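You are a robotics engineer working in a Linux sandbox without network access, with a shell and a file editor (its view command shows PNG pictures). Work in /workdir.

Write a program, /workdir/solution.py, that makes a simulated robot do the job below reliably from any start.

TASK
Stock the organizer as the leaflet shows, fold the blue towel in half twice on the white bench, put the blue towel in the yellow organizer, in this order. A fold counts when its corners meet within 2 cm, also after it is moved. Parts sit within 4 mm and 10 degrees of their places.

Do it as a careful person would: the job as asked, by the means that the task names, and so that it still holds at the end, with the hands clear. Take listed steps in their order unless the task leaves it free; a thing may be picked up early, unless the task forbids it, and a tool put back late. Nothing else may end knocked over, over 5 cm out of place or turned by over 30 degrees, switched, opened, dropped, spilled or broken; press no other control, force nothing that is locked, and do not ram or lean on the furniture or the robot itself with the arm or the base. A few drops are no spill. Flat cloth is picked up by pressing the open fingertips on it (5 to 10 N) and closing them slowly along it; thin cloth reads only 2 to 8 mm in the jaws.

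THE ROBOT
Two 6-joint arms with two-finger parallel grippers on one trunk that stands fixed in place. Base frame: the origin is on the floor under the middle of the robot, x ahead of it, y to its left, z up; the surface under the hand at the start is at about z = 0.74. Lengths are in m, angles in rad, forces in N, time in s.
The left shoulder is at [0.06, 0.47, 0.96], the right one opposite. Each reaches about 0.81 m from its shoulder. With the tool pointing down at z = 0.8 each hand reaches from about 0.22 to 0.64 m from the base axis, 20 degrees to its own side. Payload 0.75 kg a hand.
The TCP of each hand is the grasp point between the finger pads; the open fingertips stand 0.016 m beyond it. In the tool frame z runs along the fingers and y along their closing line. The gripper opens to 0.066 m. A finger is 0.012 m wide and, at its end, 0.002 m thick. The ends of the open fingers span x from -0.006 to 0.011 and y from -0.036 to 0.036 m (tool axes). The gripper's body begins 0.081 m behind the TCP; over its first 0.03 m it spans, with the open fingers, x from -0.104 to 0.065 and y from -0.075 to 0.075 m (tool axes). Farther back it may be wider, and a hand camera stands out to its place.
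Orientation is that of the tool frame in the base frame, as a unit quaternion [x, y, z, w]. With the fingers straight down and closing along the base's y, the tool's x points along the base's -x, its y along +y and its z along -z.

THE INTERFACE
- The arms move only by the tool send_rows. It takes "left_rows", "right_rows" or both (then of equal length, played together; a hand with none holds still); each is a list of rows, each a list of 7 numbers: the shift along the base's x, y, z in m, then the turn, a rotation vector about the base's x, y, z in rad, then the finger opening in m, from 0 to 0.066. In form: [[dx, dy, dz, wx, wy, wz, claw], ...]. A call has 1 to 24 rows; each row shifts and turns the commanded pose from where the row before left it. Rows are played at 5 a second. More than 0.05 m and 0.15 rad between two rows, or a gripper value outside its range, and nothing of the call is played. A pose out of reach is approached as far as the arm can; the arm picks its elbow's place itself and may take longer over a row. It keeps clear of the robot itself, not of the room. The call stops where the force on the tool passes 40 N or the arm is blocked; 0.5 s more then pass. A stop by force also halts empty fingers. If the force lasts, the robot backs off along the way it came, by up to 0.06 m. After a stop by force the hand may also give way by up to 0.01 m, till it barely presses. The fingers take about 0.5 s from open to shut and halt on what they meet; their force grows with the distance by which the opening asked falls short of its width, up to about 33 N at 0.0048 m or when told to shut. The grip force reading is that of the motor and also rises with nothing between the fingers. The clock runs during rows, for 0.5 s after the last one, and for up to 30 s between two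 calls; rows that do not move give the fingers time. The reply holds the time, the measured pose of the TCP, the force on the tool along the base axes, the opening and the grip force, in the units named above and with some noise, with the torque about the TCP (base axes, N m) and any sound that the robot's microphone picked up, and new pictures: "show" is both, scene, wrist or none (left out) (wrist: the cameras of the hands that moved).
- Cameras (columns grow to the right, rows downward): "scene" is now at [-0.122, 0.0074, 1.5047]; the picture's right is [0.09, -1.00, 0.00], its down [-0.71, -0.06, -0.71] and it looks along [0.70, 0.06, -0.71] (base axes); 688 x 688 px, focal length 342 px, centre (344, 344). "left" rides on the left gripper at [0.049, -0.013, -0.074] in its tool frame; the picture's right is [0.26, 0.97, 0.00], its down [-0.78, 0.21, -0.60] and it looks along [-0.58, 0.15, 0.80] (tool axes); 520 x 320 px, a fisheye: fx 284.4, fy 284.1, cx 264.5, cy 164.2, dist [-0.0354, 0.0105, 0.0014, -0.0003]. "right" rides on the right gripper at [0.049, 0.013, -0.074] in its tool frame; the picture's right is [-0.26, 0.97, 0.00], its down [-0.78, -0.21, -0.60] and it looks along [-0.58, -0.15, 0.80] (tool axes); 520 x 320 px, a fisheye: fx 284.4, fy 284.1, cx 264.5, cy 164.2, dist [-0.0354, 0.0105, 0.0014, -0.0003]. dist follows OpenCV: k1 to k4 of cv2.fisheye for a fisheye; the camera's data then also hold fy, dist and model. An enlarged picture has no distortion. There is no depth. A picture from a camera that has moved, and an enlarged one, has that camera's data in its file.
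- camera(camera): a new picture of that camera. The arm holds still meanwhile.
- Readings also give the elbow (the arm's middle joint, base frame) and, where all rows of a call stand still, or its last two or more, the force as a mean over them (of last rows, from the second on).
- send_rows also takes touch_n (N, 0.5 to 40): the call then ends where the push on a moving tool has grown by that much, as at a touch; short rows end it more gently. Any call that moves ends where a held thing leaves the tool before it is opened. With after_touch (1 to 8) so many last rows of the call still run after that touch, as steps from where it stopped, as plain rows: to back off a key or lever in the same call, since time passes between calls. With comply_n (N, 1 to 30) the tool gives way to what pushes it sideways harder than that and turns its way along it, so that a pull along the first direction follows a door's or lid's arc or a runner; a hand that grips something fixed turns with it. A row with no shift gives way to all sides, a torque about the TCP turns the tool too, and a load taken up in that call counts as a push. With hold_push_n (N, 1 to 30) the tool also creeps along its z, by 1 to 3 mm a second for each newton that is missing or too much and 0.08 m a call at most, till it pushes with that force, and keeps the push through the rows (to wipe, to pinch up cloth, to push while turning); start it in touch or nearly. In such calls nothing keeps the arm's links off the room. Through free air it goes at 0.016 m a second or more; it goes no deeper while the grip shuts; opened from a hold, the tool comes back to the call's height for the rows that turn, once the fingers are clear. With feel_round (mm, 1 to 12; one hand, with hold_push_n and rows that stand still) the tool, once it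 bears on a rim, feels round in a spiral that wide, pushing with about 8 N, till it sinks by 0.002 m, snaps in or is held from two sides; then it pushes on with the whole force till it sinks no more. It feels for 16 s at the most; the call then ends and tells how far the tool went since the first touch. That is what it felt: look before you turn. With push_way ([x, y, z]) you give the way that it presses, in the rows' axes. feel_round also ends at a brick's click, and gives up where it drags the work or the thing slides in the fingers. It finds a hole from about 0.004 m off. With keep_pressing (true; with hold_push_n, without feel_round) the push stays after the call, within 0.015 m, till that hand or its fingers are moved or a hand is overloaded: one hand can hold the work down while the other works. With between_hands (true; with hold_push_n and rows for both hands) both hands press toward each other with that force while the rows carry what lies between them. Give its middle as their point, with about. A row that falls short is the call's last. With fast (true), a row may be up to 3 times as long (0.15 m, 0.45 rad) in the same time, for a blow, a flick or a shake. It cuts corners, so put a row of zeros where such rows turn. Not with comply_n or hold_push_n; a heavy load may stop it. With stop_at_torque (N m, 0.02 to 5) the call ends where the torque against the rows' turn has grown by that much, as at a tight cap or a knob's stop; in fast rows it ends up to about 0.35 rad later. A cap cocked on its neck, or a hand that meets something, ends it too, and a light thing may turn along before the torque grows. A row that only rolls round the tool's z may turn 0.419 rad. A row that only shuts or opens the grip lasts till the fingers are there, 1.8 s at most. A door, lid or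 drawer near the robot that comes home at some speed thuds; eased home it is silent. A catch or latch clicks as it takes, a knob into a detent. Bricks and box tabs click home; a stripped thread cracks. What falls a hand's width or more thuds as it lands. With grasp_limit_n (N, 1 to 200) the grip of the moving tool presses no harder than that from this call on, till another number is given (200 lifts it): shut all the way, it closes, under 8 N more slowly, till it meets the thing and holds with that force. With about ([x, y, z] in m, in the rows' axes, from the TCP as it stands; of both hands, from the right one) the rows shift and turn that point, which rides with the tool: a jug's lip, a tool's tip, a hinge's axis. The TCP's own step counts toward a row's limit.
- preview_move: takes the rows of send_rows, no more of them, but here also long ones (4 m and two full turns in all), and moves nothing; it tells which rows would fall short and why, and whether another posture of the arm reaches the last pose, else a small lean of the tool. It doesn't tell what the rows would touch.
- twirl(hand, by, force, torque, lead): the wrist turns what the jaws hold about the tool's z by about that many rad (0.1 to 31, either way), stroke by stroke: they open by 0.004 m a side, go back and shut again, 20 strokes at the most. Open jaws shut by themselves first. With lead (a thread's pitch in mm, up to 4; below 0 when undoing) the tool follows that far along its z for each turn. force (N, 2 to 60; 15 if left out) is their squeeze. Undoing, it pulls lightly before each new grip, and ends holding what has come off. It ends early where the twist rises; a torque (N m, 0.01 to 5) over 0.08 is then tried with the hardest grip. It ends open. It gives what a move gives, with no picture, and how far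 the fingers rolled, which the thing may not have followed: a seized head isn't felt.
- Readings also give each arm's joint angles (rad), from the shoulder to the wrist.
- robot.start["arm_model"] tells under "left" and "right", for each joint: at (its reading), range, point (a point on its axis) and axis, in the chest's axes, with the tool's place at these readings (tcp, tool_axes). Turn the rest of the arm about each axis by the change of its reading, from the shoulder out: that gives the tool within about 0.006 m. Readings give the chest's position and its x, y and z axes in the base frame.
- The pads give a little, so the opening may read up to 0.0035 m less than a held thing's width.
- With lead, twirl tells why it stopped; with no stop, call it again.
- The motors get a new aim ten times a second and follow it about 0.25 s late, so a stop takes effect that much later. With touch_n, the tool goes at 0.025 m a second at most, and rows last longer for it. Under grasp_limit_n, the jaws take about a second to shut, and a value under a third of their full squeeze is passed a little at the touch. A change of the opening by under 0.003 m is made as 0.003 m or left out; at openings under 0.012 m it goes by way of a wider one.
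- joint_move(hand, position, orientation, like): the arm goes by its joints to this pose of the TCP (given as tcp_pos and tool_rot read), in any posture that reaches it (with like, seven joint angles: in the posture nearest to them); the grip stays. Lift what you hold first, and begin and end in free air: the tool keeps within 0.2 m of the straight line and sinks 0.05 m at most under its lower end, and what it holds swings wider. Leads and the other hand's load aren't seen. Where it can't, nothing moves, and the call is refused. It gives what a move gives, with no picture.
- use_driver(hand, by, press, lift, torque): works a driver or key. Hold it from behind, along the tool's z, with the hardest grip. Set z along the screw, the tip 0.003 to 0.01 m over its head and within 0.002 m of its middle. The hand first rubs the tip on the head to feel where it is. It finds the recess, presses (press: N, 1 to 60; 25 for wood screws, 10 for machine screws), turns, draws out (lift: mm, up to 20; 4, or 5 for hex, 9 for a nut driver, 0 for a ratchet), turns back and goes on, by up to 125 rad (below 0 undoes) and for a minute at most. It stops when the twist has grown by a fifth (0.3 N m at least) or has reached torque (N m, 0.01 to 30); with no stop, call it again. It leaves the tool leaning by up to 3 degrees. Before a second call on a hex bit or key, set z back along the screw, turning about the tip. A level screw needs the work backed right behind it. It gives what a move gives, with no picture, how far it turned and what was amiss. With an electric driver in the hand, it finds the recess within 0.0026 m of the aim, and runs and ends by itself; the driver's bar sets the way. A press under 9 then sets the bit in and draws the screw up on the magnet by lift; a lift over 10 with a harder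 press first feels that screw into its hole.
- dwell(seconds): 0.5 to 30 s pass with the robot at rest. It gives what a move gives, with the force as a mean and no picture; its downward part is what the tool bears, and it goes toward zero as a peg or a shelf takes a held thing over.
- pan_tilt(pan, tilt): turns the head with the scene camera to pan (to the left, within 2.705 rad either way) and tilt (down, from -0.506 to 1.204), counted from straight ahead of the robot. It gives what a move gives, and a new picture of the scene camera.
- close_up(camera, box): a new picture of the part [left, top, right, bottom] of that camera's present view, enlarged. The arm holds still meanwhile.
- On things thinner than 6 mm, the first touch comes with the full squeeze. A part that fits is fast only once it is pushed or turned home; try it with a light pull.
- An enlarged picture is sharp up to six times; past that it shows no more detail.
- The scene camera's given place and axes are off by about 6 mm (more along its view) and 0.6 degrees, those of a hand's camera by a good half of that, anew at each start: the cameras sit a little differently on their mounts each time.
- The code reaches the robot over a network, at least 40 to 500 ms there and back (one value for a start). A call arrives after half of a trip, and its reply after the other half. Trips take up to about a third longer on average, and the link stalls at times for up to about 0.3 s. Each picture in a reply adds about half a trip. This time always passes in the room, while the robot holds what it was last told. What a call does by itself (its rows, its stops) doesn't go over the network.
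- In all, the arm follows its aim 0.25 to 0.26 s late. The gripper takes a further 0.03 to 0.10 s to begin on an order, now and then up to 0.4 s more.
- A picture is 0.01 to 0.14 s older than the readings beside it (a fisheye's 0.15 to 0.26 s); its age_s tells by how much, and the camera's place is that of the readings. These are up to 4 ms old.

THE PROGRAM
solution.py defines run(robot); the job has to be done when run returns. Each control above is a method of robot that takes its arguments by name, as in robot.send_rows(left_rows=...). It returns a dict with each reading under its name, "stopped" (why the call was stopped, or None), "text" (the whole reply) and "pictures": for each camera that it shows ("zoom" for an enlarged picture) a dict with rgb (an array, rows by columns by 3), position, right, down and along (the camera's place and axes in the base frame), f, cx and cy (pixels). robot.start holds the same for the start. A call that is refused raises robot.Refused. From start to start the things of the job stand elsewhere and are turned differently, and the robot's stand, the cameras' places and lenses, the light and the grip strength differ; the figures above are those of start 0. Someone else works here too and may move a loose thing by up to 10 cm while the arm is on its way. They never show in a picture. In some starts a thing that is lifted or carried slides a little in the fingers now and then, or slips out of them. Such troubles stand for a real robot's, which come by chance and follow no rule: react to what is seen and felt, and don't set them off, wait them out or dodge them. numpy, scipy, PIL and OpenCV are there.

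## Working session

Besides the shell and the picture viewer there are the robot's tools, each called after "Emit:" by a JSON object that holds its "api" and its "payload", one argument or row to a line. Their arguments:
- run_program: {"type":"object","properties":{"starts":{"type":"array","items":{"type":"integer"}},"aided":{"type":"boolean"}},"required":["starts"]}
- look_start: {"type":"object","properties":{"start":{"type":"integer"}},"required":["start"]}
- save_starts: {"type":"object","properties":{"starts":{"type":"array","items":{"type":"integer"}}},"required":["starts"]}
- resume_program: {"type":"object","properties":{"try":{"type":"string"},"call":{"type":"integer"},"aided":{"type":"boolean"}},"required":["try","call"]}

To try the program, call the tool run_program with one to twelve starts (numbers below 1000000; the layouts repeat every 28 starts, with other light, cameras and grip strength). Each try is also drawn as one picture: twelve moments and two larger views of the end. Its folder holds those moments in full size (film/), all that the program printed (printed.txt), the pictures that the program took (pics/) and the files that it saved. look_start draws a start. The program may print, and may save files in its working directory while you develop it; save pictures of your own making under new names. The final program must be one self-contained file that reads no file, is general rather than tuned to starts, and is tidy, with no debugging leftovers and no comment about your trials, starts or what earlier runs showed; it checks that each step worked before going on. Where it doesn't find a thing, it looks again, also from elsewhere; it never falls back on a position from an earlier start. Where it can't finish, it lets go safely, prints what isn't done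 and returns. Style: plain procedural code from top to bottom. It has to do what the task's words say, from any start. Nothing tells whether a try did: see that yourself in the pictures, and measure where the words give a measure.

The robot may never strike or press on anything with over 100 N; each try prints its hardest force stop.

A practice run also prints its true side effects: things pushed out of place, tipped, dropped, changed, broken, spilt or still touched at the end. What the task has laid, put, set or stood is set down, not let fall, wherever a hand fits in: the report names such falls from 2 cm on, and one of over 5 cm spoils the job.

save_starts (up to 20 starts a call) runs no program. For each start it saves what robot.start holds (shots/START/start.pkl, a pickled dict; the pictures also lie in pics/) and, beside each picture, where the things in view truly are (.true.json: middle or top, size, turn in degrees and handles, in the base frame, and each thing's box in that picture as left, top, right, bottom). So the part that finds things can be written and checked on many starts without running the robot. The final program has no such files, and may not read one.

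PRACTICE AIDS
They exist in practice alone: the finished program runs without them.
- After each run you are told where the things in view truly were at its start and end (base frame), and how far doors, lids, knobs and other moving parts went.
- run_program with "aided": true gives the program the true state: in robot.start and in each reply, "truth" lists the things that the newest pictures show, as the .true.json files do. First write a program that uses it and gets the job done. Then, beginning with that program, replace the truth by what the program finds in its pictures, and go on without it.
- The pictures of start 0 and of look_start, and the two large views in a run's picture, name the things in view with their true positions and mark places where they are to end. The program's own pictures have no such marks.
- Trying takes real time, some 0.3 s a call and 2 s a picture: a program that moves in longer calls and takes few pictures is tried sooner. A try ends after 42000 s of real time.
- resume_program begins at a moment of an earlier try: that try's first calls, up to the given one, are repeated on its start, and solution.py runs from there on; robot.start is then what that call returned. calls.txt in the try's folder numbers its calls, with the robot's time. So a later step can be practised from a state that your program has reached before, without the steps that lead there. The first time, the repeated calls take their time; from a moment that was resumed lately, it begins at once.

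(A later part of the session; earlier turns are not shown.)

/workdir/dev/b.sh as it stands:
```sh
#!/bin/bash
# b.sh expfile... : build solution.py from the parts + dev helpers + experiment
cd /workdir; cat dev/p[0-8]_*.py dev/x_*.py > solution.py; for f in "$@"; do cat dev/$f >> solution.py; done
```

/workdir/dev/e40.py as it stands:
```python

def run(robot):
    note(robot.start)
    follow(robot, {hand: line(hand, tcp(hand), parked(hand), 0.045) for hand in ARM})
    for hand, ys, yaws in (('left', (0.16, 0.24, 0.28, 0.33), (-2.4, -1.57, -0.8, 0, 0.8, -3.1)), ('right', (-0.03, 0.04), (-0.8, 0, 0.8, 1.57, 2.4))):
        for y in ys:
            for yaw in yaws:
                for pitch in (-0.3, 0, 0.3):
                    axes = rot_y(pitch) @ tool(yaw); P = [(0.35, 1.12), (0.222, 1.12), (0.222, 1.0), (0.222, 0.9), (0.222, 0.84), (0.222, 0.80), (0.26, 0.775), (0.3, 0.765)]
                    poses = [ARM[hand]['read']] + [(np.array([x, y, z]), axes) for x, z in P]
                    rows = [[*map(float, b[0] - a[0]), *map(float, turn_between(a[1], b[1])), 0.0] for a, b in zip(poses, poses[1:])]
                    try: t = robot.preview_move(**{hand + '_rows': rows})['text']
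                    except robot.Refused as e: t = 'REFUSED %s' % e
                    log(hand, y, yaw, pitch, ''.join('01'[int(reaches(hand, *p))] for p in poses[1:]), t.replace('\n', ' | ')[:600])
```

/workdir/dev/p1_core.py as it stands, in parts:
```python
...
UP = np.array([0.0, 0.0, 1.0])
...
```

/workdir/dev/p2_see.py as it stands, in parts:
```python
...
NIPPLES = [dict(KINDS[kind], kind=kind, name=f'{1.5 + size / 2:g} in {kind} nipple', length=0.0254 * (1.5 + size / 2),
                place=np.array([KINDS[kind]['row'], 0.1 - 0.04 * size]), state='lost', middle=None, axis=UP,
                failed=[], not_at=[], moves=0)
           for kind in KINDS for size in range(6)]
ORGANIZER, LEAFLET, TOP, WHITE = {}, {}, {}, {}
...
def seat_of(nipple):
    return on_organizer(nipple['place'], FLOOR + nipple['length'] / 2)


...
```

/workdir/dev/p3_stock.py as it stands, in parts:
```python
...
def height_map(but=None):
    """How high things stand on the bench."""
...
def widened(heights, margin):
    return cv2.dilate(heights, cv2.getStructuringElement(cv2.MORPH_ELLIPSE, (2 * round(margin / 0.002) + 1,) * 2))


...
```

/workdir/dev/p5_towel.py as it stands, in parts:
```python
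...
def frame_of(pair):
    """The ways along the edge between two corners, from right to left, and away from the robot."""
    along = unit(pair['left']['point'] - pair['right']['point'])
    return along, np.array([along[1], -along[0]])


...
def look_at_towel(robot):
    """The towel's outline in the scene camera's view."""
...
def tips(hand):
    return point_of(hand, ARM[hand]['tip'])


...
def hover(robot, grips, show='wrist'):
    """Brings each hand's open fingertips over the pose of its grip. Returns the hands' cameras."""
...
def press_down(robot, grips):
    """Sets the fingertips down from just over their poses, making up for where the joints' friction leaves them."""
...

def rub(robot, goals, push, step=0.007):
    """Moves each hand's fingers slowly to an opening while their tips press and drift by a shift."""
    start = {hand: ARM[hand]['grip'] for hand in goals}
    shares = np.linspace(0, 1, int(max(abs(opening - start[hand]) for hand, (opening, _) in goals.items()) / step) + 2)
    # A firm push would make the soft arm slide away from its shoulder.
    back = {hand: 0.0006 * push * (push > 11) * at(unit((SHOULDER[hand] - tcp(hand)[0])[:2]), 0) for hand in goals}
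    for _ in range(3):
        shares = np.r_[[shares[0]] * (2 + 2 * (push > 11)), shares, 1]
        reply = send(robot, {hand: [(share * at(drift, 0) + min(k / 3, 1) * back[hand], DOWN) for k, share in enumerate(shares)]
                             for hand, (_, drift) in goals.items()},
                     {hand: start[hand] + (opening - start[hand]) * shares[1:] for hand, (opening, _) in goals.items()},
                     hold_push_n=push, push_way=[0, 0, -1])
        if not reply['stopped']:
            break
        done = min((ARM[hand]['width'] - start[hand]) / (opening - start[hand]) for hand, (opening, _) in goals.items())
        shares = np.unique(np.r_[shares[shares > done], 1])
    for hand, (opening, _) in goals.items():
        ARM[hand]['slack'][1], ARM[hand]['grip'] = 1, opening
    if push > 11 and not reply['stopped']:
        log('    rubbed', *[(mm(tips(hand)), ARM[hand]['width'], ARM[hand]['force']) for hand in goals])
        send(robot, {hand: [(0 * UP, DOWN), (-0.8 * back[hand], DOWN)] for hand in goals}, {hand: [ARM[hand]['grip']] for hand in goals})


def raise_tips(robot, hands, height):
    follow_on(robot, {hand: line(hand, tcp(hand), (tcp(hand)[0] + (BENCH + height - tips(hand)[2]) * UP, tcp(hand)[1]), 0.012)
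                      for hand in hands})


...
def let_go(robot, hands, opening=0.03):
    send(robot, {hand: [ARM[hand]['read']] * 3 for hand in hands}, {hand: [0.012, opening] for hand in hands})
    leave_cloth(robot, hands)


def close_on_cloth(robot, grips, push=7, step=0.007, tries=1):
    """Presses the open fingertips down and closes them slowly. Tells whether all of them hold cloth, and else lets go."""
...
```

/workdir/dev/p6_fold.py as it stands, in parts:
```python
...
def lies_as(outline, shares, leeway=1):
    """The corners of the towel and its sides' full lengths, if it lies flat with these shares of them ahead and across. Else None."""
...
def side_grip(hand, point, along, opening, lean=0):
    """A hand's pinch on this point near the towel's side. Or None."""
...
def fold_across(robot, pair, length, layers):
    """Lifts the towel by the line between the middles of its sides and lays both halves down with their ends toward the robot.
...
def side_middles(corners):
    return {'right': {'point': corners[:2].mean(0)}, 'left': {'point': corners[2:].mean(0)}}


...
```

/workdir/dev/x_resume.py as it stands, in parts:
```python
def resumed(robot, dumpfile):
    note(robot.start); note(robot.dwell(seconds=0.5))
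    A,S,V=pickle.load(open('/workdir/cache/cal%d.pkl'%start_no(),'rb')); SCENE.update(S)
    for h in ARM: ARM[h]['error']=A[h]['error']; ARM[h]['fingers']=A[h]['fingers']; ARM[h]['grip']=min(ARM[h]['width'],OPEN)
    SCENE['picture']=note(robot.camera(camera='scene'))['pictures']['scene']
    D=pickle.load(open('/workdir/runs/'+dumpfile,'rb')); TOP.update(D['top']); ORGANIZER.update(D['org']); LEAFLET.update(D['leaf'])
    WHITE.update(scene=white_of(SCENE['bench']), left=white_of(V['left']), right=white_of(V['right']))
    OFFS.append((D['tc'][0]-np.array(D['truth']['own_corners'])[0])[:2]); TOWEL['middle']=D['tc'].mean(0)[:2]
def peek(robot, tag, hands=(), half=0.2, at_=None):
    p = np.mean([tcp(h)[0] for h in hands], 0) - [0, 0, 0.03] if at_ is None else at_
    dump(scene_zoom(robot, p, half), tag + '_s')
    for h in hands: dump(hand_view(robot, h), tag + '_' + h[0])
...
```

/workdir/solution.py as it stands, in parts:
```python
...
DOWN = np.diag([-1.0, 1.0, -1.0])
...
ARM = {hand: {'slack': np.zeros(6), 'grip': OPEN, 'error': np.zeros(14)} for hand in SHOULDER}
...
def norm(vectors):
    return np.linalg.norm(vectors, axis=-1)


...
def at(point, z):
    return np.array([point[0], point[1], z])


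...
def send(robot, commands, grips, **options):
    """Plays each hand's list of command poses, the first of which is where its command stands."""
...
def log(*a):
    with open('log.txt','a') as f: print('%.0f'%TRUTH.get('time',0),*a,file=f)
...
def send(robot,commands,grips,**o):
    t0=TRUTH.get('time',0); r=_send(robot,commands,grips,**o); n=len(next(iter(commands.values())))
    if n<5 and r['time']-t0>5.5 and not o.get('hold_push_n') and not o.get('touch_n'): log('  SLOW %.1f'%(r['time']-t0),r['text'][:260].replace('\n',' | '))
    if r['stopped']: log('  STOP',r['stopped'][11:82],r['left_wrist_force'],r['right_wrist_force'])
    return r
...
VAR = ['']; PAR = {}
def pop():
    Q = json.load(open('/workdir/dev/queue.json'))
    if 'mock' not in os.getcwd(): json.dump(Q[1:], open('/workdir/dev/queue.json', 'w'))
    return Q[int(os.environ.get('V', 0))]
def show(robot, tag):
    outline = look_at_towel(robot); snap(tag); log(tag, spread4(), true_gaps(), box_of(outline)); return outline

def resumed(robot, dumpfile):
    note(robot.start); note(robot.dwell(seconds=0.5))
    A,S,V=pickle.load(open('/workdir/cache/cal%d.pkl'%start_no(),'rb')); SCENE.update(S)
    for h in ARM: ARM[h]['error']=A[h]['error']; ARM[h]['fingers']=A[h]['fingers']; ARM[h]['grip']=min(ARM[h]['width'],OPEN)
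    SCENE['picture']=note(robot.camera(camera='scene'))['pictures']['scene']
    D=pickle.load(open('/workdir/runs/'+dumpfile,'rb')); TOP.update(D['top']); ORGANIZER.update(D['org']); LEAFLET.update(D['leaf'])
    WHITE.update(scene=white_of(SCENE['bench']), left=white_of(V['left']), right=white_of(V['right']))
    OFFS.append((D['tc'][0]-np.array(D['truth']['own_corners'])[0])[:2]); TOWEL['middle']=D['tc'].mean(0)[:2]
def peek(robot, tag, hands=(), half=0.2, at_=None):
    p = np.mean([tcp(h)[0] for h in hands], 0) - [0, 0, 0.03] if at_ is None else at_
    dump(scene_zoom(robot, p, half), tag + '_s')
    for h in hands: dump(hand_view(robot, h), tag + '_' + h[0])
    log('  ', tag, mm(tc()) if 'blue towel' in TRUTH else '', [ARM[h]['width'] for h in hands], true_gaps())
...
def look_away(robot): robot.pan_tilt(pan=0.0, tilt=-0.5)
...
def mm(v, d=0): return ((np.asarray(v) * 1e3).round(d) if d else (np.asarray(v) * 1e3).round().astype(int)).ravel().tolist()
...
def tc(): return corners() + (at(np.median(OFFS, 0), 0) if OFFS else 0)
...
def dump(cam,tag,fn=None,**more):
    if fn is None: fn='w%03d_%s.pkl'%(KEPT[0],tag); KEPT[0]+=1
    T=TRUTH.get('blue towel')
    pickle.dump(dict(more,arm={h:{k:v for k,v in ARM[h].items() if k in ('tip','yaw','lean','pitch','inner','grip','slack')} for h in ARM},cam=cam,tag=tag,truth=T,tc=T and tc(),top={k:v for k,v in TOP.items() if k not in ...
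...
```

View /workdir/view/a.png

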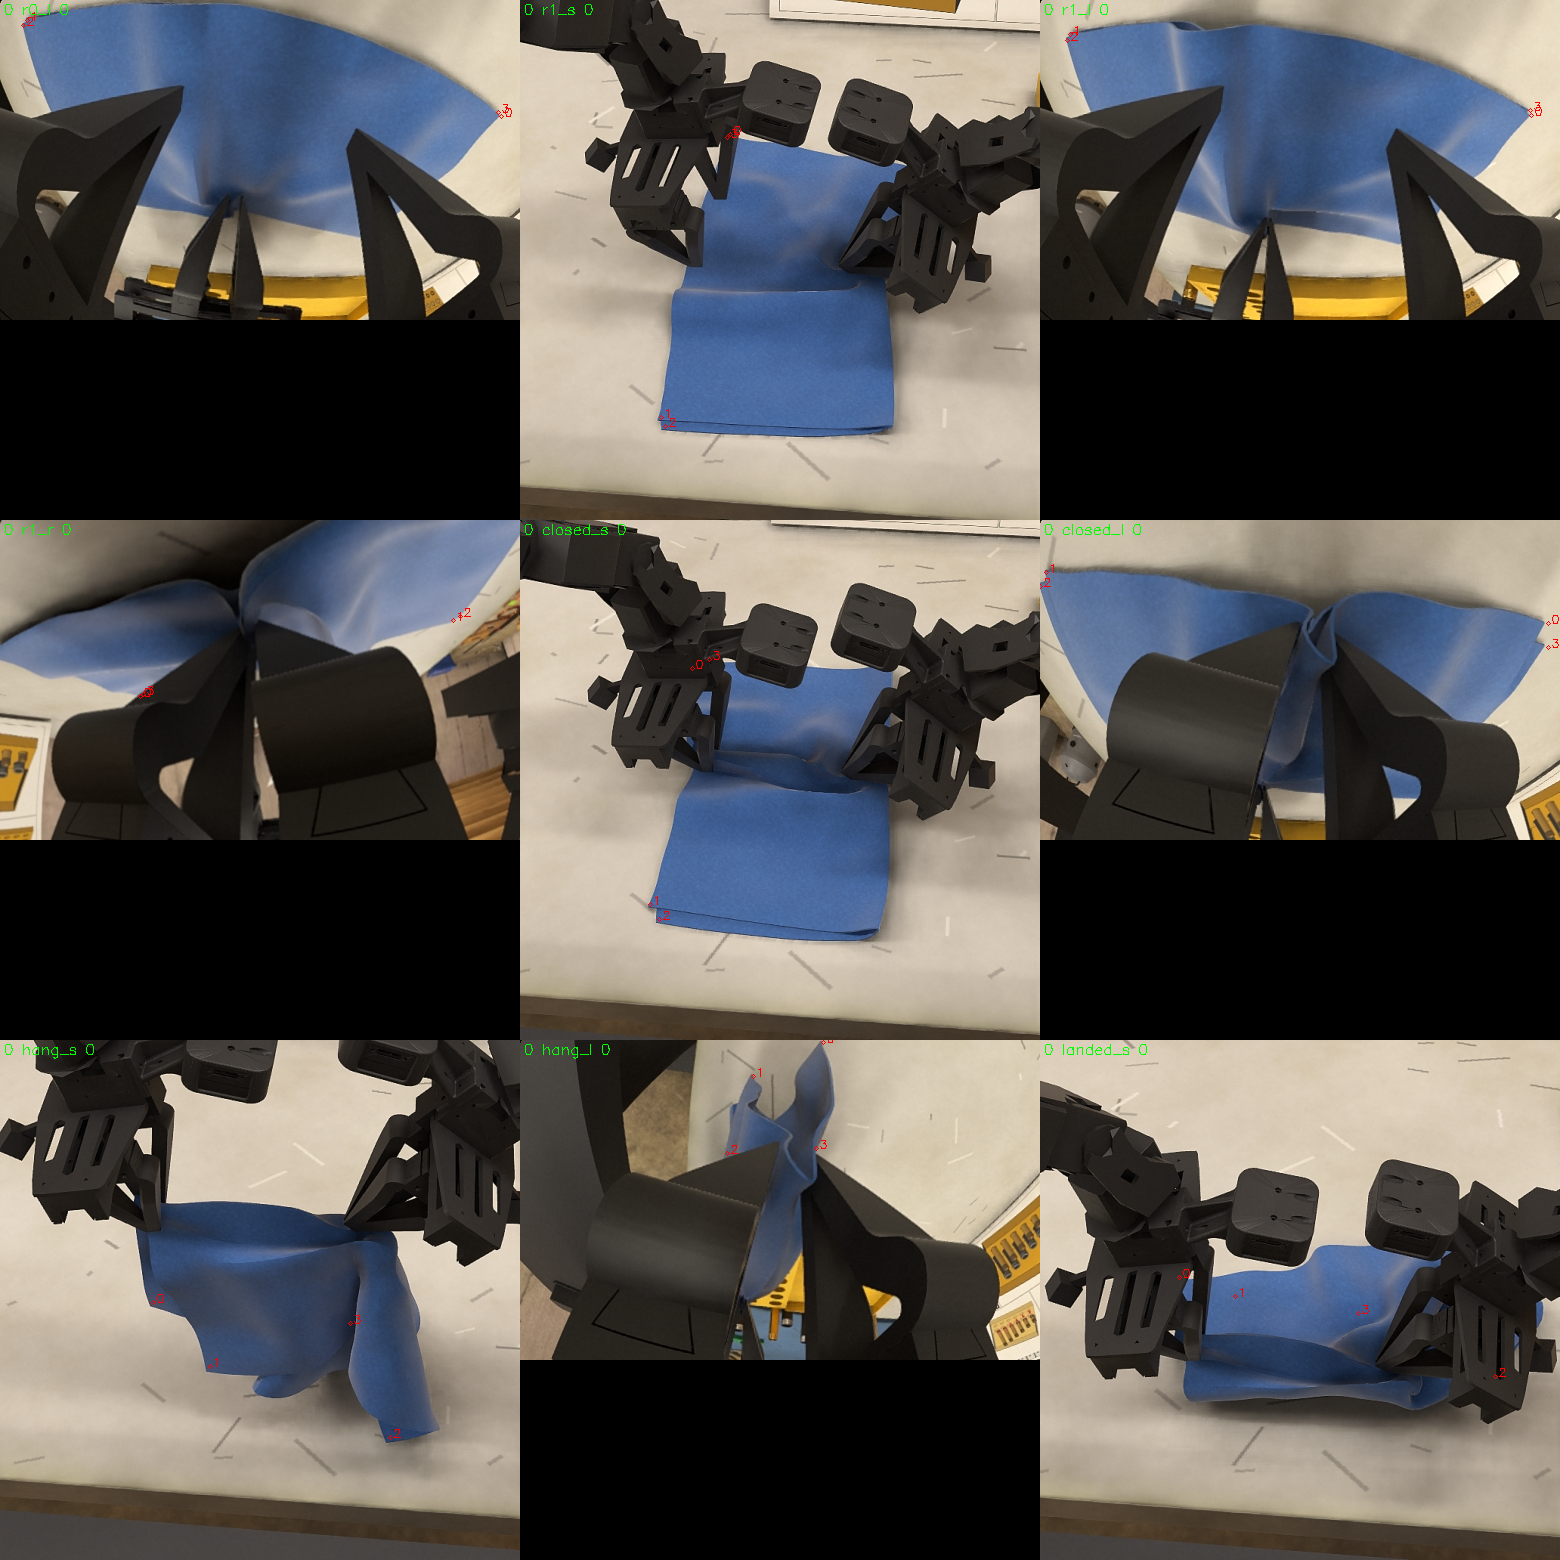

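```bash
cd /workdir
for s in 2 8 3; do grep -E "TOP|TURNED" runs/085_start$s/log.txt | grep -B1 -m1 TURNED | cut -c1-150; done; grep -nE " 18[5-9]\.| 19[01]\." runs/085_start2/calls.txt | cut -c1-150; head -3 runs/085_start2/calls.txt | cut -c1-200; cat dev/x_towel.py dev/x_dev.py; cat dev/e40.py | tail -12
```

```text
188 TOP 4 turned 0.51 [236, 160, 742, 529, 175, 742, 532, 171, 741, 238, 159, 741]
188   TURNED 1-2[-3,4,1] 0-3[-2,1,1] True
244 TOP 5 turned 0.51 [532, 177, 746, 240, 166, 741, 239, 159, 740, 533, 176, 744]
244   TURNED 1-2[1,7,1] 0-3[-1,1,2] True
238 TOP 6 turned 0.5 [252, 151, 746, 248, 147, 741, 583, 145, 741, 579, 144, 743]
238   TURNED 0-1[4,4,5] 3-2[-4,-1,2] True
93:93 188.1 s send_rows
94:94 188.2 s close_up
1 3.8 s send_rows
2 5.1 s pan_tilt
3 6.1 s send_rows

def mm(v, d=0): return ((np.asarray(v) * 1e3).round(d) if d else (np.asarray(v) * 1e3).round().astype(int)).ravel().tolist()
OFFS = []
def tc(): return corners() + (at(np.median(OFFS, 0), 0) if OFFS else 0)
def learn_offset(outline):
    C = outline_corners(outline)
    for p in corners():
        c = min(C, key=lambda c: norm(c['point'] - p[:2]))
        if p[2] < 0.7425 and abs(c['angle'] - 1.57) < 0.3 and norm(c['point'] - p[:2]) < 0.018: OFFS.append(c['point'] - 0.001 * c['inward'] - p[:2])
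def nearest_true(p):
    if 'blue towel' not in TRUTH: return ''
    k = np.argmin(norm(tc() - p)); return 'c%d%s' % (k, str(mm(tc()[k] - p)).replace(' ', ''))
def true_gaps():
    if 'blue towel' not in TRUTH: return ''
    T = tc(); return ' '.join('%d-%d%s' % (j, i, str(mm(T[j] - T[i])).replace(' ', '')) for i in range(4) for j in range(4) if (T[i][2], i) < (T[j][2], j) and norm(T[i] - T[j]) < 0.07)
def snap(tag,arrows=(),mid=(0.52,0.2),half=0.33):
    cam=TOWEL['camera']; g=level_grid(mid,half,0.001,0.743); im=sample(cam,g)[::-1,::-1,::-1].copy()
    px=lambda q:(int((mid[1]+half-q[1])*1e3),int((mid[0]+half-q[0])*1e3)); T=TRUTH.get('blue towel')
    for k,p in enumerate(tc() if T else []):
        u=px(on_level(cam['pos'],unit(p-cam['pos']),0.743))
        cv2.circle(im,u,3,(0,0,255),1); cv2.putText(im,'%d:%d'%(k,round((p[2]-0.74)*1e3)),(u[0]+5,u[1]),0,0.7,(0,0,255),2)
    for a,b in arrows: cv2.arrowedLine(im,px(a),px(b),(0,160,0),2,tipLength=0.08)
    cv2.putText(im,'s%d.%d %s'%(start_no(),SHOT[0],tag),(5,36),0,1.2,(0,100,0),3)
    cv2.imwrite('top%02d.png'%SHOT[0],im); dump(cam,tag,'top%02d.pkl'%SHOT[0]); SHOT[0]+=1
    log('TOP',SHOT[0]-1,tag,T and T['lies_open'],T and mm(tc()))
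def dump(cam,tag,fn=None,**more):
    if fn is None: fn='w%03d_%s.pkl'%(KEPT[0],tag); KEPT[0]+=1
    T=TRUTH.get('blue towel')
    pickle.dump(dict(more,arm={h:{k:v for k,v in ARM[h].items() if k in ('tip','yaw','lean','pitch','inner','grip','slack')} for h in ARM},cam=cam,tag=tag,truth=T,tc=T and tc(),top={k:v for k,v in TOP.items() if k not in ("towel","heights")},org=dict(ORGANIZER),leaf=dict(LEAFLET),pose={h:tcp(h) for h in ARM},tips={h:tips(h) for h in ARM if 'tip' in ARM[h]}),open(fn,'wb'))
def wide(robot, tag, z=0.9):
    cam = scene_zoom(robot, at(fold_corner() + [0.07, 0.16], z), 0.25); dump(cam, tag); log('  ', tag, mm(tc()) if 'blue towel' in TRUTH else '', [ARM[h]['width'] for h in ARM], true_gaps())

import pickle, os, time, json
LOG=[]; TRUTH={}
_note=note
def note(reply):
    if reply.get('truth'):
        for t in reply['truth']:
            if 'nipple' not in t['name'] and 'centre' in t: TRUTH[t['name']]=t
        TRUTH['all']=reply['truth']
    if 'time' in reply: TRUTH['time']=reply['time']
    return _note(reply)
def log(*a):
    with open('log.txt','a') as f: print('%.0f'%TRUTH.get('time',0),*a,file=f)
np.set_printoptions(precision=4,suppress=True,linewidth=200)
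def start_no(): return int(os.getcwd().split('start')[-1].split('_')[0])
def cached_calibrate(robot):
    note(robot.start); fn='/workdir/cache/cal%d.pkl'%start_no()
    if os.path.exists(fn):
        follow(robot, {hand: line(hand, tcp(hand), parked(hand), 0.045) for hand in ARM})
        pic = note(robot.pan_tilt(pan=0.08, tilt=0.85))['pictures']['scene']
        A,S,V=pickle.load(open(fn,'rb')); SCENE.update(S); SCENE['picture']=pic
        for h in ARM: ARM[h]['error']=A[h]['error']; ARM[h]['fingers']=A[h]['fingers']
        return V
    t0=time.time(); V=calibrate(robot); log('cal',time.time()-t0,[len(V[h]) for h in V],SCENE['error'],[ARM[h]['error'] for h in ARM])
    pickle.dump((ARM,SCENE,V),open(fn,'wb')); pickle.dump(TRUTH,open(fn.replace('cal','truth'),'wb'))
    follow(robot, {hand: line(hand, tcp(hand), (tcp(hand)[0]+[0,0,0.1],tool(0)), 0.045) for hand in ARM})
    follow(robot, {hand: line(hand, tcp(hand), parked(hand), 0.045) for hand in ARM})
    return V
def corners(): return np.array(TRUTH['blue towel']['own_corners'])

_send=send
def send(robot,commands,grips,**o):
    t0=TRUTH.get('time',0); r=_send(robot,commands,grips,**o); n=len(next(iter(commands.values())))
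    if n<5 and r['time']-t0>5.5 and not o.get('hold_push_n') and not o.get('touch_n'): log('  SLOW %.1f'%(r['time']-t0),r['text'][:260].replace('\n',' | '))
    if r['stopped']: log('  STOP',r['stopped'][11:82],r['left_wrist_force'],r['right_wrist_force'])
    return r
SHOT=[0]
def truth_box():
    o=TRUTH['yellow organizer']; a=np.radians(o['yaw']+90)
    return {'middle':np.array(o['centre'][:2]),'yaw':a}
KEPT=[0]
def keep(tag,hand,view,nipple,held=None):
    cam={k:v for k,v in view.items() if k not in('colour','classes')}
    pickle.dump(dict(tag=tag,hand=hand,cam=cam,mount=ARM[hand]['camera']|{'rgb':None},pose=tcp(hand),width=ARM[hand]['width'],k=NIPPLES.index(nipple) if False else [n is nipple for n in NIPPLES].index(True),held=held,nipples=[dict(n) for n in NIPPLES],org=ORGANIZER['pose'],white=dict(WHITE),truth=TRUTH.get('all')),open('k%03d_%s.pkl'%(KEPT[0],tag),'wb')); KEPT[0]+=1
def log_truth():
    out=[]
    for n in NIPPLES:
        T=[t for t in TRUTH.get('all',[]) if t['name'].startswith(n['kind']) and abs(t['size'][2]-n['length'])<0.003]
        out.append(n['state'][:2]+(':%d/%d'%(1e3*norm(np.array(T[0]['centre'])-n['middle']),T[0]['tilt']) if T and n['middle'] is not None else ''))
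    log('TRUTH',*out)
def begin(robot):
    V = cached_calibrate(robot)
    for h in ARM: ARM[h]['camera'] = mounted(hand_view(robot, h), tcp(h))
    WHITE.update(scene=white_of(SCENE['bench']), left=white_of(V['left']), right=white_of(V['right']))
    find_bench([read_view(c, 'scene') for c in SCENE['bench']])
    H = cv2.dilate(ARM['right']['fingers'].astype(np.uint8), np.ones((5, 5)))
    return [read_view(c, 'right', H) for c in V['right']]
def keep_views(views):
    pickle.dump(dict(views=[{k:v for k,v in w.items() if k not in('colour','classes')}|{'seen':w['colour'][...,3]>0.5} for w in views],nipples=[dict(n) for n in NIPPLES],org=ORGANIZER['pose'],white=dict(WHITE),top=dict(TOP),truth=TRUTH.get('all')),open('s%03d.pkl'%KEPT[0],'wb'))
def experiment(robot): pass
LIMIT=[1e9]
_follow=follow
def follow(robot,paths,grip=None,**o):
    if TRUTH.get('time',0)>LIMIT[0]: LIMIT[0]=1e9; raise GiveUp('time limit')
    return _follow(robot,paths,grip,**o)
    note(robot.start)
    follow(robot, {hand: line(hand, tcp(hand), parked(hand), 0.045) for hand in ARM})
    for hand, ys, yaws in (('left', (0.16, 0.24, 0.28, 0.33), (-2.4, -1.57, -0.8, 0, 0.8, -3.1)), ('right', (-0.03, 0.04), (-0.8, 0, 0.8, 1.57, 2.4))):
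        for y in ys:
            for yaw in yaws:
                for pitch in (-0.3, 0, 0.3):
                    axes = rot_y(pitch) @ tool(yaw); P = [(0.35, 1.12), (0.222, 1.12), (0.222, 1.0), (0.222, 0.9), (0.222, 0.84), (0.222, 0.80), (0.26, 0.775), (0.3, 0.765)]
                    poses = [ARM[hand]['read']] + [(np.array([x, y, z]), axes) for x, z in P]
                    rows = [[*map(float, b[0] - a[0]), *map(float, turn_between(a[1], b[1])), 0.0] for a, b in zip(poses, poses[1:])]
                    try: t = robot.preview_move(**{hand + '_rows': rows})['text']
                    except robot.Refused as e: t = 'REFUSED %s' % e
                    log(hand, y, yaw, pitch, ''.join('01'[int(reaches(hand, *p))] for p in poses[1:]), t.replace('\n', ' | ')[:600])
```

```bash
cd /workdir; sed -n '/^def note/,/^def calibrate/p' dev/p1_core.py | head -150; sed -n '/^def stand_aside/,/^def leaflet_gap/p' dev/p4_slide.py
```

```text
def note(reply):
    for hand, arm in ARM.items():
        if hand + '_tcp_pos' in reply:
            arm['read'] = np.array(reply[hand + '_tcp_pos']), Rotation.from_quat(reply[hand + '_tool_rot']).as_matrix()
            arm['width'] = reply[hand + '_grip_width']
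            arm['force'] = np.array(reply[hand + '_wrist_force'])
    return reply


def send(robot, commands, grips, **options):
    """Plays each hand's list of command poses, the first of which is where its command stands."""
    rows = {hand: [] for hand in commands}
    for k in range(1, len(next(iter(commands.values())))):
        steps = {hand: np.r_[poses[k][0] - poses[k - 1][0], turn_between(poses[k - 1][1], poses[k][1])]
                 for hand, poses in commands.items()}
        parts = int(max(max(norm(s[:3]) / 0.049, norm(s[3:]) / 0.147) for s in steps.values()) / (3 if 'fast' in options else 1)) + 1
        if 'fast' in options and parts > 1: log('      SPLIT row', parts, [mm(s) for s in steps.values()])  #dev
        for hand, step in steps.items():
            rows[hand] += [[*map(float, step / parts), float(grips[hand][k - 1])]] * parts
    count = len(next(iter(rows.values())))
    for first in range(0, count, 24):
        asked = {hand + '_rows': rows[hand][first:first + 24] for hand in rows}
        asked.update({name: value for name, value in options.items() if name != 'show' or first + 24 >= count})
        reply = note(robot.send_rows(**asked))
        for hand in rows:
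            ARM[hand]['grip'] = asked[hand + '_rows'][-1][6]
        if reply['stopped']:
            break
    return reply


def follow(robot, paths, grip=None, **options):
    """Moves each hand through its true poses, with the command leading the joints by their friction."""
    count = max(map(len, paths.values()))
    commands, grips = {}, {}
    for hand, path in paths.items():
        arm = ARM[hand]
        q = inverse(hand, *arm['read'])
        commands[hand] = [forward(hand, q + lead(q, arm['slack']))]
        for pose in path + path[-1:] * (count - len(path)):
            before, q = q, read_joints(hand, pose)
            arm['slack'] = np.clip(arm['slack'] + (q - before) / 0.0015, -1, 1)
            commands[hand].append(forward(hand, q + lead(q, arm['slack'])))
        grips[hand] = np.broadcast_to(arm['grip'] if grip is None else grip, count)
    return send(robot, commands, grips, **options)


def move(robot, hand, position, axes, step=0.035, **options):
    return follow(robot, {hand: line(hand, tcp(hand), (np.array(position, float), axes), step)}, **options)


def move_through(robot, hand, poses, step=0.035, **options):
    path = [tcp(hand)]
    for pose in poses:
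        path += line(hand, path[-1], pose, step)
    return follow(robot, {hand: path[1:]}, **options)


def settle(robot, hand, position, axes, within=0.0015, tries=3):
    """Corrects what is left of a move."""
    for _ in range(tries):
        if norm(tcp(hand)[0] - position) < within:
            break
        move(robot, hand, position, axes)


def hold_still(robot, hand, grips, **options):
    """Rows that move only the fingers."""
    still = [ARM[hand]['read']] * (len(grips) + 1)
    return send(robot, {hand: still}, {hand: grips}, **options)


def parked(hand):
    """A pose in which the arm hides nothing of the bench from the scene camera."""
    return np.array([0.22, 0.72 * SIDE[hand], 1.02]), tool(0.7 * SIDE[hand])


# ---------------------------------------------------------------- calibration on the bench's scratches

def scratches(camera, middle, half):
    """The scratches near a point: for each its ray in the camera's axes, then numbers for its shade and direction."""
    grid = level_grid(middle, half, 0.001)
    colour = cv2.GaussianBlur(sample(camera, grid).astype(np.float32), (0, 0), 0.8) + 1
    grey = colour.mean(2)
    bare = (np.ptp(colour, axis=2) < 0.33 * colour.max(2)) & (colour[..., 2] < 1.12 * colour[..., 0]) & (grey > 20)
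    if bare.sum() < 1000:
        return np.zeros((0, 6))
    bare &= grey > 0.42 * np.percentile(grey[bare], 85)
    bare &= camera['pos'][2] - BENCH > 0.5 * norm(grid - camera['pos'])
    bare = cv2.erode(bare.astype(np.uint8), np.ones((7, 7)))
    contrast = np.log((grey + 0.5) / (cv2.medianBlur(np.clip(grey, 0, 255).astype(np.uint8), 17) + 1.0))
    found = []
    for shade, least in ((-1, 0.055), (1, 0.045)):
        count, labels, stats, _ = cv2.connectedComponentsWithStats((shade * contrast > least).astype(np.uint8))
        for label in np.flatnonzero((stats[:, 4] >= 10) & (stats[:, 4] < 250)):
            left, top, width, height = stats[label, :4]
            cells = tuple(np.add(np.nonzero(labels[top:top + height, left:left + width] == label), [[top], [left]]))
            weights = shade * contrast[cells]
            if not bare[cells].all() or weights.max() < 1.5 * least:
                continue
            spread, ways = np.linalg.eigh(np.cov(grid[cells][:, :2].T, aweights=weights))
            if spread[0] < 0.0016 ** 2:
                ray = unit((weights @ grid[cells] / weights.sum() - camera['pos']) @ camera['axes'])
                length = min(np.sqrt(12 * spread[1]), 0.015)
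                found.append([*ray, 0.05 * shade, *(0.8 * length * heading(2 * bearing(ways[:, 1])))])
    return np.array(found).reshape(-1, 6)


def laid_out(camera, marks):
    """The scratches' places on the bench, followed by their shades and directions."""
    return np.column_stack([on_level(camera['pos'], marks[:, :3] @ camera['axes'].T)[:, :2], marks[:, 3:]])


def finger_mask(pictures):
    """What stays dark in all of a hand's pictures."""
    grey = np.percentile([picture['rgb'].max(2) for picture in pictures], 70, axis=0).astype(np.float32)
    dark, light = np.percentile(grey, [12, 70])
    return cv2.GaussianBlur(grey, (0, 0), 0.6) < (dark + light) / 2


FINGER_CORNERS = np.array([[0.0072, -0.0334, TIP], [0.0072, 0.0334, TIP]])


def fingertip_pixels(camera, read, mask):
    """Where the outermost corners of the open fingers are in a hand's picture."""
    pixels, tips = np.column_stack([columns, rows]), []
    for corner in FINGER_CORNERS:
        tip, back = project(camera, read[0] + np.array([corner, corner - [0.003, 0, 0.02]]) @ read[1].T)
        near = pixels[norm(pixels - tip) < 28]
        if len(near) < 20:
            return None
        height = near @ unit(tip - back)
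        tips.append(near[height > height.max() - 0.7].mean(0))
    return np.array(tips)


def rough_error(hand, views, tree):
    """The joint offsets for the turn of the hand that lays most of its scratches on the scene camera's."""
    steps = np.radians(np.arange(-7.5, 7.6, 1.5))
    turns = Rotation.from_rotvec(np.stack(np.meshgrid(steps, steps, steps), -1).reshape(-1, 3)).as_matrix()
    score = np.zeros(len(turns))
    for picture, read, marks in views:
        camera, waist = given_camera(picture), rot_z(inverse(hand, *read)[0])
        turned = waist @ turns @ waist.T
        origins = (read[0] + turned @ (camera['pos'] - read[0]))[:, None]
        ways = np.einsum('tij,nj->tni', turned @ camera['axes'], marks[:, :3])
        places = (origins + ways * (BENCH - origins[..., 2:]) / ways[..., 2:])[..., :2]
        looks = np.broadcast_to(marks[:, 3:], (len(turns), len(marks), 3))
        score += np.exp(-0.5 * (tree.query(np.concatenate([places, looks], -1))[0] / 0.008) ** 2).sum(1)
def stand_aside(robot):
    """Takes the empty hands out of the scene camera's view of the bench's middle."""
    for _ in range(2):
        paths = {}
        for hand in ARM:
            position, axes = tcp(hand)
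            if norm(position - ASIDE[hand][0]) > 0.04 and 'tip' not in ARM[hand]:
                clear = position + max(0.92 - position[2], 0) * (UP - 0.5 * axes[:, 2] * [1, 1, 0]), axes
                paths[hand] = line(hand, (position, axes), clear, 0.048) + line(hand, clear, ASIDE[hand], 0.048)
        if paths:
            follow(robot, paths)


def leaflet_gap(points):
```

```bash
cd /workdir; cp dev/p5_towel.py dev/old_p5_085.py; cp dev/p6_fold.py dev/old_p6_085.py
python3 - <<'E'
s=open('dev/p5_towel.py').read()
a=s.index('def rub('); b=s.index('def raise_tips')
s=s[:a]+'''def rub(robot, goals, push, step=0.007):
    """Moves each hand's fingers slowly to an opening while their tips press and drift by a shift."""
    start = {hand: ARM[hand]['grip'] for hand in goals}
    shares = np.linspace(0, 1, int(max(abs(opening - start[hand]) for hand, (opening, _) in goals.items()) / step) + 2)
    for _ in range(3):
        shares = np.r_[[shares[0]] * (2 + 2 * (push > 11)), shares, 1]
        reply = send(robot, {hand: [(share * at(drift, 0), DOWN) for share in shares] for hand, (_, drift) in goals.items()},
                     {hand: start[hand] + (opening - start[hand]) * shares[1:] for hand, (opening, _) in goals.items()},
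                     hold_push_n=push, push_way=[0, 0, -1])
        if not reply['stopped']:
            break
        done = min((ARM[hand]['width'] - start[hand]) / (opening - start[hand]) for hand, (opening, _) in goals.items())
        shares = np.unique(np.r_[shares[shares > done], 1])
    for hand, (opening, _) in goals.items():
        ARM[hand]['slack'][1], ARM[hand]['grip'] = 1, opening
    log('    rubbed', *[(mm(tips(hand)), ARM[hand]['width']) for hand in goals])


'''+s[b:]
open('dev/p5_towel.py','w').write(s)
E
grep -n -A16 "^def rub" dev/old_p5_082.py | diff - <(grep -n -A16 "^def rub" dev/p5_towel.py) | head -5
cat > dev/e41.py <<'E'

def gathers():
    T = tc(); near = sorted(np.argsort(T[:, 0])[:2], key=lambda k: T[k, 2]) if not ORDER else ORDER[0]
    if not ORDER:
        far = [k for k in range(4) if k not in near]; ORDER.extend([near, [[k for k in far if (k - n) % 2][0] for n in near]])
    return 'low %d top %d' % tuple(1e3 * norm(T[a] - T[b]) for a, b in zip(*ORDER)) + ' near%s far%s' % tuple(str(mm(T[o[1]] - T[o[0]])).replace(' ', '') for o in ORDER)
ORDER = []
def zip_up(robot, pair):
    along = frame_of(pair)[0]
    for k, d in enumerate(PAR['zip']):
        grips = {'left': side_grip('left', pair['right']['point'] + d * along, along, PAR['zo'])}
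        dump(hover(robot, grips)['left'], 'z_l'); log('  zip', d, gathers())
        press_down(robot, grips)
        rub(robot, {'left': (PAR.get('zc', 0), (0, 0))}, PAR['zp'] + 3 * (k == 0))
        raise_tips(robot, ['left'], 0.009)
        peek(robot, 'zc', ['left']); log('   ', gathers())
        let_go(robot, ['left'], PAR['zo'])
def gather(robot, grips, layers):
    log('  final', gathers())
    held = close_on_cloth(robot, grips, PAR['push2']); log('   ', gathers())
    return held
def inset(hand, layers): return PAR['li'] if hand == 'left' else PAR['ri']
def run(robot):
    v = VAR[0] = pop(); PAR.update(src='085_start2/top04.pkl', zip=(0.012, 0.05, 0.09), zo=0.05, zp=8, open2=0.058, push2=8, li=0.018, ri=0.014)
    PAR.update(eval('dict(%s)' % v)); resumed(robot, PAR['src']); log('VARIANT', v)
    corners, sides = lies_as(look_at_towel(robot), [1, 0.5], 1.5); log(gathers())
    pair = side_middles(corners)
    zip_up(robot, pair)
    if fold_across(robot, pair, sides[0], 2): show(robot, 'F2')
    look_away(robot)
E
echo '[""]' > dev/queue.json; dev/b.sh e41.py; python3 -m pyflakes solution.py 2>/dev/null | head; grep -n "def lies_as" -A3 solution.py | head -3; sed -n 92,96p runs/085_start2/calls.txt
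```

```text
5,6c5,6
< 232-    for _ in range(2):
< 233-        shares = np.r_[shares[0], shares[0], shares, 1]
---
> 232-    for _ in range(3):
2193:def lies_as(outline, shares, leeway=1):
2194-    """The corners of the towel and its sides' full lengths, if it lies flat with these shares of them ahead and across. Else None."""
2195-    corners, missing, crooked = fit_sides(outline)
92 183.5 s send_rows
93 188.1 s send_rows
94 188.2 s close_up
95 193.4 s send_rows
96 194.7 s send_rows
```

Emit:
{"api": "resume_program", "payload": {
  "try": "085_start2",
  "call": 94,
  "aided": true
}}

```text
start 2: the program crashed; ended at 190 s after 3 calls; force stops 1, the hardest at 40 N; side effects: none; picture: runs/086_start2/film.png
truly, at the start (base frame, m): yellow organizer middle [0.496, -0.048, 0.755], turned -92.0 degrees; brass pipe nipple middle [0.428, -0.571, 0.759], turned -101.0 degrees; brass pipe nipple middle [0.574, -0.489, 0.765], turned -70.0 degrees; brass pipe nipple middle [0.501, -0.33, 0.772], turned 42.0 degrees; brass pipe nipple middle [0.412, -0.303, 0.778], turned -93.0 degrees; brass pipe nipple middle [0.498, -0.497, 0.784], turned -75.0 degrees; brass pipe nipple middle [0.469, -0.414, 0.791], turned -71.0 degrees; black pipe nipple middle [0.575, -0.31, 0.759], turned -9.0 degrees; black pipe nipple middle [0.295, -0.163, 0.765], turned -162.0 degrees; black pipe nipple middle [0.402, -0.382, 0.772], turned 151.0 degrees; black pipe nipple middle [0.494, -0.55, 0.778], turned 115.0 degrees; black pipe nipple middle [0.408, -0.444, 0.784], turned 148.0 degrees; black pipe nipple middle [0.682, -0.489, 0.791], turned -122.0 degrees; blue towel middle [0.528, 0.185, 0.757], its own corners [[0.49, 0.174, 0.741], [0.49, 0.097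, 0.776], [0.531, 0.08, 0.779], [0.66, 0.287, 0.741]], 37% lying open; white bench top [0.595, 0.015, 0.74], turned -90.0 degrees; yellow organizer top [0.551, -0.05, 0.744], turned -92.0 degrees
truly, at the end (base frame, m): yellow organizer middle [0.504, -0.237, 0.755], turned -84.0 degrees; brass pipe nipple middle [0.428, -0.571, 0.759], turned -101.0 degrees; brass pipe nipple middle [0.574, -0.489, 0.765], turned -70.0 degrees; brass pipe nipple middle [0.505, -0.376, 0.772], turned 28.0 degrees; brass pipe nipple middle [0.423, -0.384, 0.778], turned -96.0 degrees; brass pipe nipple middle [0.498, -0.497, 0.784], turned -75.0 degrees; brass pipe nipple middle [0.469, -0.414, 0.791], turned -71.0 degrees; black pipe nipple middle [0.583, -0.37, 0.759], turned -18.0 degrees; black pipe nipple middle [0.295, -0.163, 0.765], turned -162.0 degrees; black pipe nipple middle [0.4, -0.39, 0.772], turned 144.0 degrees; black pipe nipple middle [0.494, -0.55, 0.778], turned 115.0 degrees; black pipe nipple middle [0.408, -0.444, 0.784], turned 148.0 degrees; black pipe nipple middle [0.682, -0.489, 0.791], turned -122.0 degrees; blue towel middle [0.392, 0.09, 0.742], its own corners [[0.243, 0.161, 0.742], [0.536, 0.176, 0.742], [0.539, 0.172, 0.741], [0.245, 0.16, 0.741]], 51% lying open; white bench top [0.595, 0.015, 0.74], turned -90.0 degrees; yellow organizer top [0.558, -0.231, 0.744], turned -84.0 degrees
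Traceback (most recent call last):
  File "solution.py", line 2661, in run
    zip_up(robot, pair)
    ~~~~~~^^^^^^^^^^^^^
  File "solution.py", line 2644, in zip_up
    grips = {'left': side_grip('left', pair['right']['point'] + d * along, along, PAR['zo'])}
                     ~~~~~~~~~^^^^^^^^^^^^^^^^^^^^^^^^^^^^^^^^^^^^^^^^^^^^^^^^^^^^^^^^^^^^^^
  File "solution.py", line 2207, in side_grip
    pose = level_tips(hand, at(point, CLOTH + 0.001), yaw, lean, 0.95)
  File "solution.py", line 1653, in level_tips
    return reaching(hand, point, yaw, lean, 0, yaw if outward else yaw + np.pi, most - lean if outward else min(most, 0.5))
  File "solution.py", line 1645, in reaching
    positions, axes, fine = leaning(hand, point, rot_y(pitch) @ tool(yaw, lean), toward, more, tip)
                            ~~~~~~~^^^^^^^^^^^^^^^^^^^^^^^^^^^^^^^^^^^^^^^^^^^^^^^^^^^^^^^^^^^^^^^^
  File "solution.py", line 1638, in leaning
    return positions, axes, fine & (sunk(TOP['heights'], BODY_RIMS, positions, axes) < -0.006)
                                         ~~~^^^^^^^^^^^
KeyError: 'heights'
```

```bash
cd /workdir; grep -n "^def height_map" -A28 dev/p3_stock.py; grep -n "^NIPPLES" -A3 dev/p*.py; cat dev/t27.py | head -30
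```

```text
20:def height_map(but=None):
21-    """How high things stand on the bench."""
22-    gap, local = organizer_gap(MAP), in_organizer(MAP)
23-    heights = np.where((-0.005 < gap) & (gap < 0) & (local[..., 0] > -0.058), WALL, ground(MAP))
24-    behind, aside = np.moveaxis((MAP[..., :2] - LEAFLET['pose'][:2]) @ rot_z(LEAFLET['pose'][2])[:2, :2], -1, 0)
25-    heights = np.maximum(heights, BENCH + np.clip(3 * behind + 0.015, 0, 0.29) * (np.abs(aside) < 0.218))
26-    heights = np.maximum(heights, BENCH + 0.06 * TOP['towel'])
27-    for nipple in NIPPLES:
28-        if nipple is not but and nipple['state'] in ('loose', 'seated'):
29-            end = nipple['length'] / 2 * nipple['axis']
30-            offset = MAP[..., :2] - nipple['middle'][:2]
31-            along = np.clip(offset @ end[:2] / max(end[:2] @ end[:2], 1e-9), -1, 1)
32-            top = nipple['middle'][2] + abs(end[2]) + nipple['radius'] * norm(nipple['axis'][:2])
33-            heights = np.maximum(heights, top * (norm(offset - along[..., None] * end[:2]) < nipple['radius'] + 0.001))
34-    return heights.astype(np.float32)
35-
36-
37-def widened(heights, margin):
38-    return cv2.dilate(heights, cv2.getStructuringElement(cv2.MORPH_ELLIPSE, (2 * round(margin / 0.002) + 1,) * 2))
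39-
40-
41-def height_at(heights, points):
42-    cells = np.clip(np.rint((points[..., :2] - MAP[0, 0, :2]) / 0.002).astype(int), 0, np.subtract(heights.shape, 1))
43-    return heights[cells[..., 0], cells[..., 1]]
44-
45-
46-def sunk(heights, points, positions, axes):
47-    """How deep the tool's points lie under a height map, for each pose."""
48-    placed = positions[..., None, :] + points @ np.swapaxes(axes, -1, -2)
dev/p2_see.py:12:NIPPLES = [dict(KINDS[kind], kind=kind, name=f'{1.5 + size / 2:g} in {kind} nipple', length=0.0254 * (1.5 + size / 2),
dev/p2_see.py-13-                place=np.array([KINDS[kind]['row'], 0.1 - 0.04 * size]), state='lost', middle=None, axis=UP,
dev/p2_see.py-14-                failed=[], not_at=[], moves=0)
dev/p2_see.py-15-           for kind in KINDS for size in range(6)]

def rect(x0, y0, x1, y1, turn=0):
    P = np.array([(x0, y0), (x1, y0), (x1, y1), (x0, y1)]); P = P.mean(0) + (P - P.mean(0)) @ rot_z(turn)[:2, :2].T
    return np.vstack([np.linspace(a, b, int(norm(a - b) / 0.002), endpoint=False) for a, b in zip(P, np.roll(P, -1, 0))])
def run(robot):
    global look_at_towel, corner_in, shove, wheel, edge_in
    resumed(robot, '066_start0/top00.pkl'); D = pickle.load(open('/workdir/runs/066_start0/top00.pkl', 'rb'))
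    for h in ARM: ARM[h]['camera'] = mounted(hand_view(robot, h), tcp(h))
    E = float(os.environ['E']); TOP['edges'] = TOP['edges'].copy(); TOP['edges'][0] = E; LEAFLET['pose'] = LEAFLET['pose'] + [max(E - 0.255, 0), 0, 0]
    for n in NIPPLES: n.update(state='seated', middle=seat_of(n), axis=UP)
    TOP['towel'] = False; TOP['heights'] = widened(height_map(), 0.012); global pair_gap; pair_gap = lambda: 0; PAR.update(open1=0.05,open2=0.058,push1=13,push2=20)
    b, l = np.roll(SIDES, int(os.environ['S'])); x, y = fold_corner(); S = {'now': rect(x, y, x + l, y + b)}
    def look_at_towel(robot):
        stand_aside(robot); TOWEL['camera'] = D['cam']; return S['now']
    _shove, _wheel = shove, wheel
    def shove(robot, point, end, turn, level=CLOTH):
        ok = _shove(robot, point, end, turn, level)
        if ok: S['now'] = end + (S['now'] - point) @ rot_z(turn)[:2, :2].T
        return ok
    def wheel(robot, middle, axis, half, place, turn):
        ok = _wheel(robot, middle, axis, half, place, turn); log('WHEEL', ok)
        if ok: S['now'] = place + (S['now'] - middle) @ rot_z(turn)[:2, :2].T
        return ok
    def after(name, now):
        f = globals()[name]
        def g(*a, **k): log('==', name); r = f(*a, **k); S['now'] = now(); return r
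        globals()[name] = g
    _fa = fold_across; global_ = globals()
    def fa(robot, pair, length, layers):
        log('== fold', layers); r = _fa(robot, pair, length, layers); m = TOWEL['middle']; w = edge_length(pair)
```

```bash
cd /workdir; python3 - <<'E'
s=open('dev/x_resume.py').read()
s=s.replace("TOWEL['middle']=D['tc'].mean(0)[:2]\n","TOWEL['middle']=D['tc'].mean(0)[:2]\n    for n in NIPPLES: n.update(state='seated', middle=seat_of(n), axis=UP)\n    TOP['towel'] = False; TOP['heights'] = widened(height_map(), 0.012)\n",1)
open('dev/x_resume.py','w').write(s)
E
echo '[""]' > dev/queue.json; dev/b.sh e41.py
```

```text
(no output)
```

Emit:
{"api": "resume_program", "payload": {
  "try": "085_start2",
  "call": 94,
  "aided": true
}}

```text
start 2: the program ran to its end; ended at 295 s after 51 calls; force stops 0; side effects: none; picture: runs/087_start2/film.png
truly, at the start (base frame, m): yellow organizer middle [0.496, -0.048, 0.755], turned -92.0 degrees; brass pipe nipple middle [0.428, -0.571, 0.759], turned -101.0 degrees; brass pipe nipple middle [0.574, -0.489, 0.765], turned -70.0 degrees; brass pipe nipple middle [0.501, -0.33, 0.772], turned 42.0 degrees; brass pipe nipple middle [0.412, -0.303, 0.778], turned -93.0 degrees; brass pipe nipple middle [0.498, -0.497, 0.784], turned -75.0 degrees; brass pipe nipple middle [0.469, -0.414, 0.791], turned -71.0 degrees; black pipe nipple middle [0.575, -0.31, 0.759], turned -9.0 degrees; black pipe nipple middle [0.295, -0.163, 0.765], turned -162.0 degrees; black pipe nipple middle [0.402, -0.382, 0.772], turned 151.0 degrees; black pipe nipple middle [0.494, -0.55, 0.778], turned 115.0 degrees; black pipe nipple middle [0.408, -0.444, 0.784], turned 148.0 degrees; black pipe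 nipple middle [0.682, -0.489, 0.791], turned -122.0 degrees; blue towel middle [0.528, 0.185, 0.757], its own corners [[0.49, 0.174, 0.741], [0.49, 0.097, 0.776], [0.531, 0.08, 0.779], [0.66, 0.287, 0.741]], 37% lying open; white bench top [0.595, 0.015, 0.74], turned -90.0 degrees; yellow organizer top [0.551, -0.05, 0.744], turned -92.0 degrees
truly, at the end (base frame, m): yellow organizer middle [0.504, -0.237, 0.755], turned -84.0 degrees; brass pipe nipple middle [0.574, -0.489, 0.765], turned -70.0 degrees; brass pipe nipple middle [0.505, -0.376, 0.772], turned 28.0 degrees; brass pipe nipple middle [0.423, -0.384, 0.778], turned -96.0 degrees; brass pipe nipple middle [0.498, -0.497, 0.784], turned -75.0 degrees; brass pipe nipple middle [0.469, -0.414, 0.791], turned -71.0 degrees; black pipe nipple middle [0.583, -0.37, 0.759], turned -18.0 degrees; black pipe nipple middle [0.295, -0.163, 0.765], turned -162.0 degrees; black pipe nipple middle [0.4, -0.39, 0.772], turned 144.0 degrees; black pipe nipple middle [0.494, -0.55, 0.778], turned 115.0 degrees; black pipe nipple middle [0.408, -0.444, 0.784], turned 148.0 degrees; black pipe nipple middle [0.682, -0.489, 0.791], turned -122.0 degrees; blue towel middle [0.373, 0.087, 0.746], its own corners [[0.286, 0.169, 0.742], [0.317, 0.136, 0.741], [0.292, 0.117, 0.741], [0.279, 0.165, 0.741]], 29% lying open; white bench top [0.595, 0.015, 0.74], turned -90.0 degrees; yellow organizer top [0.558, -0.231, 0.744], turned -84.0 degrees
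```

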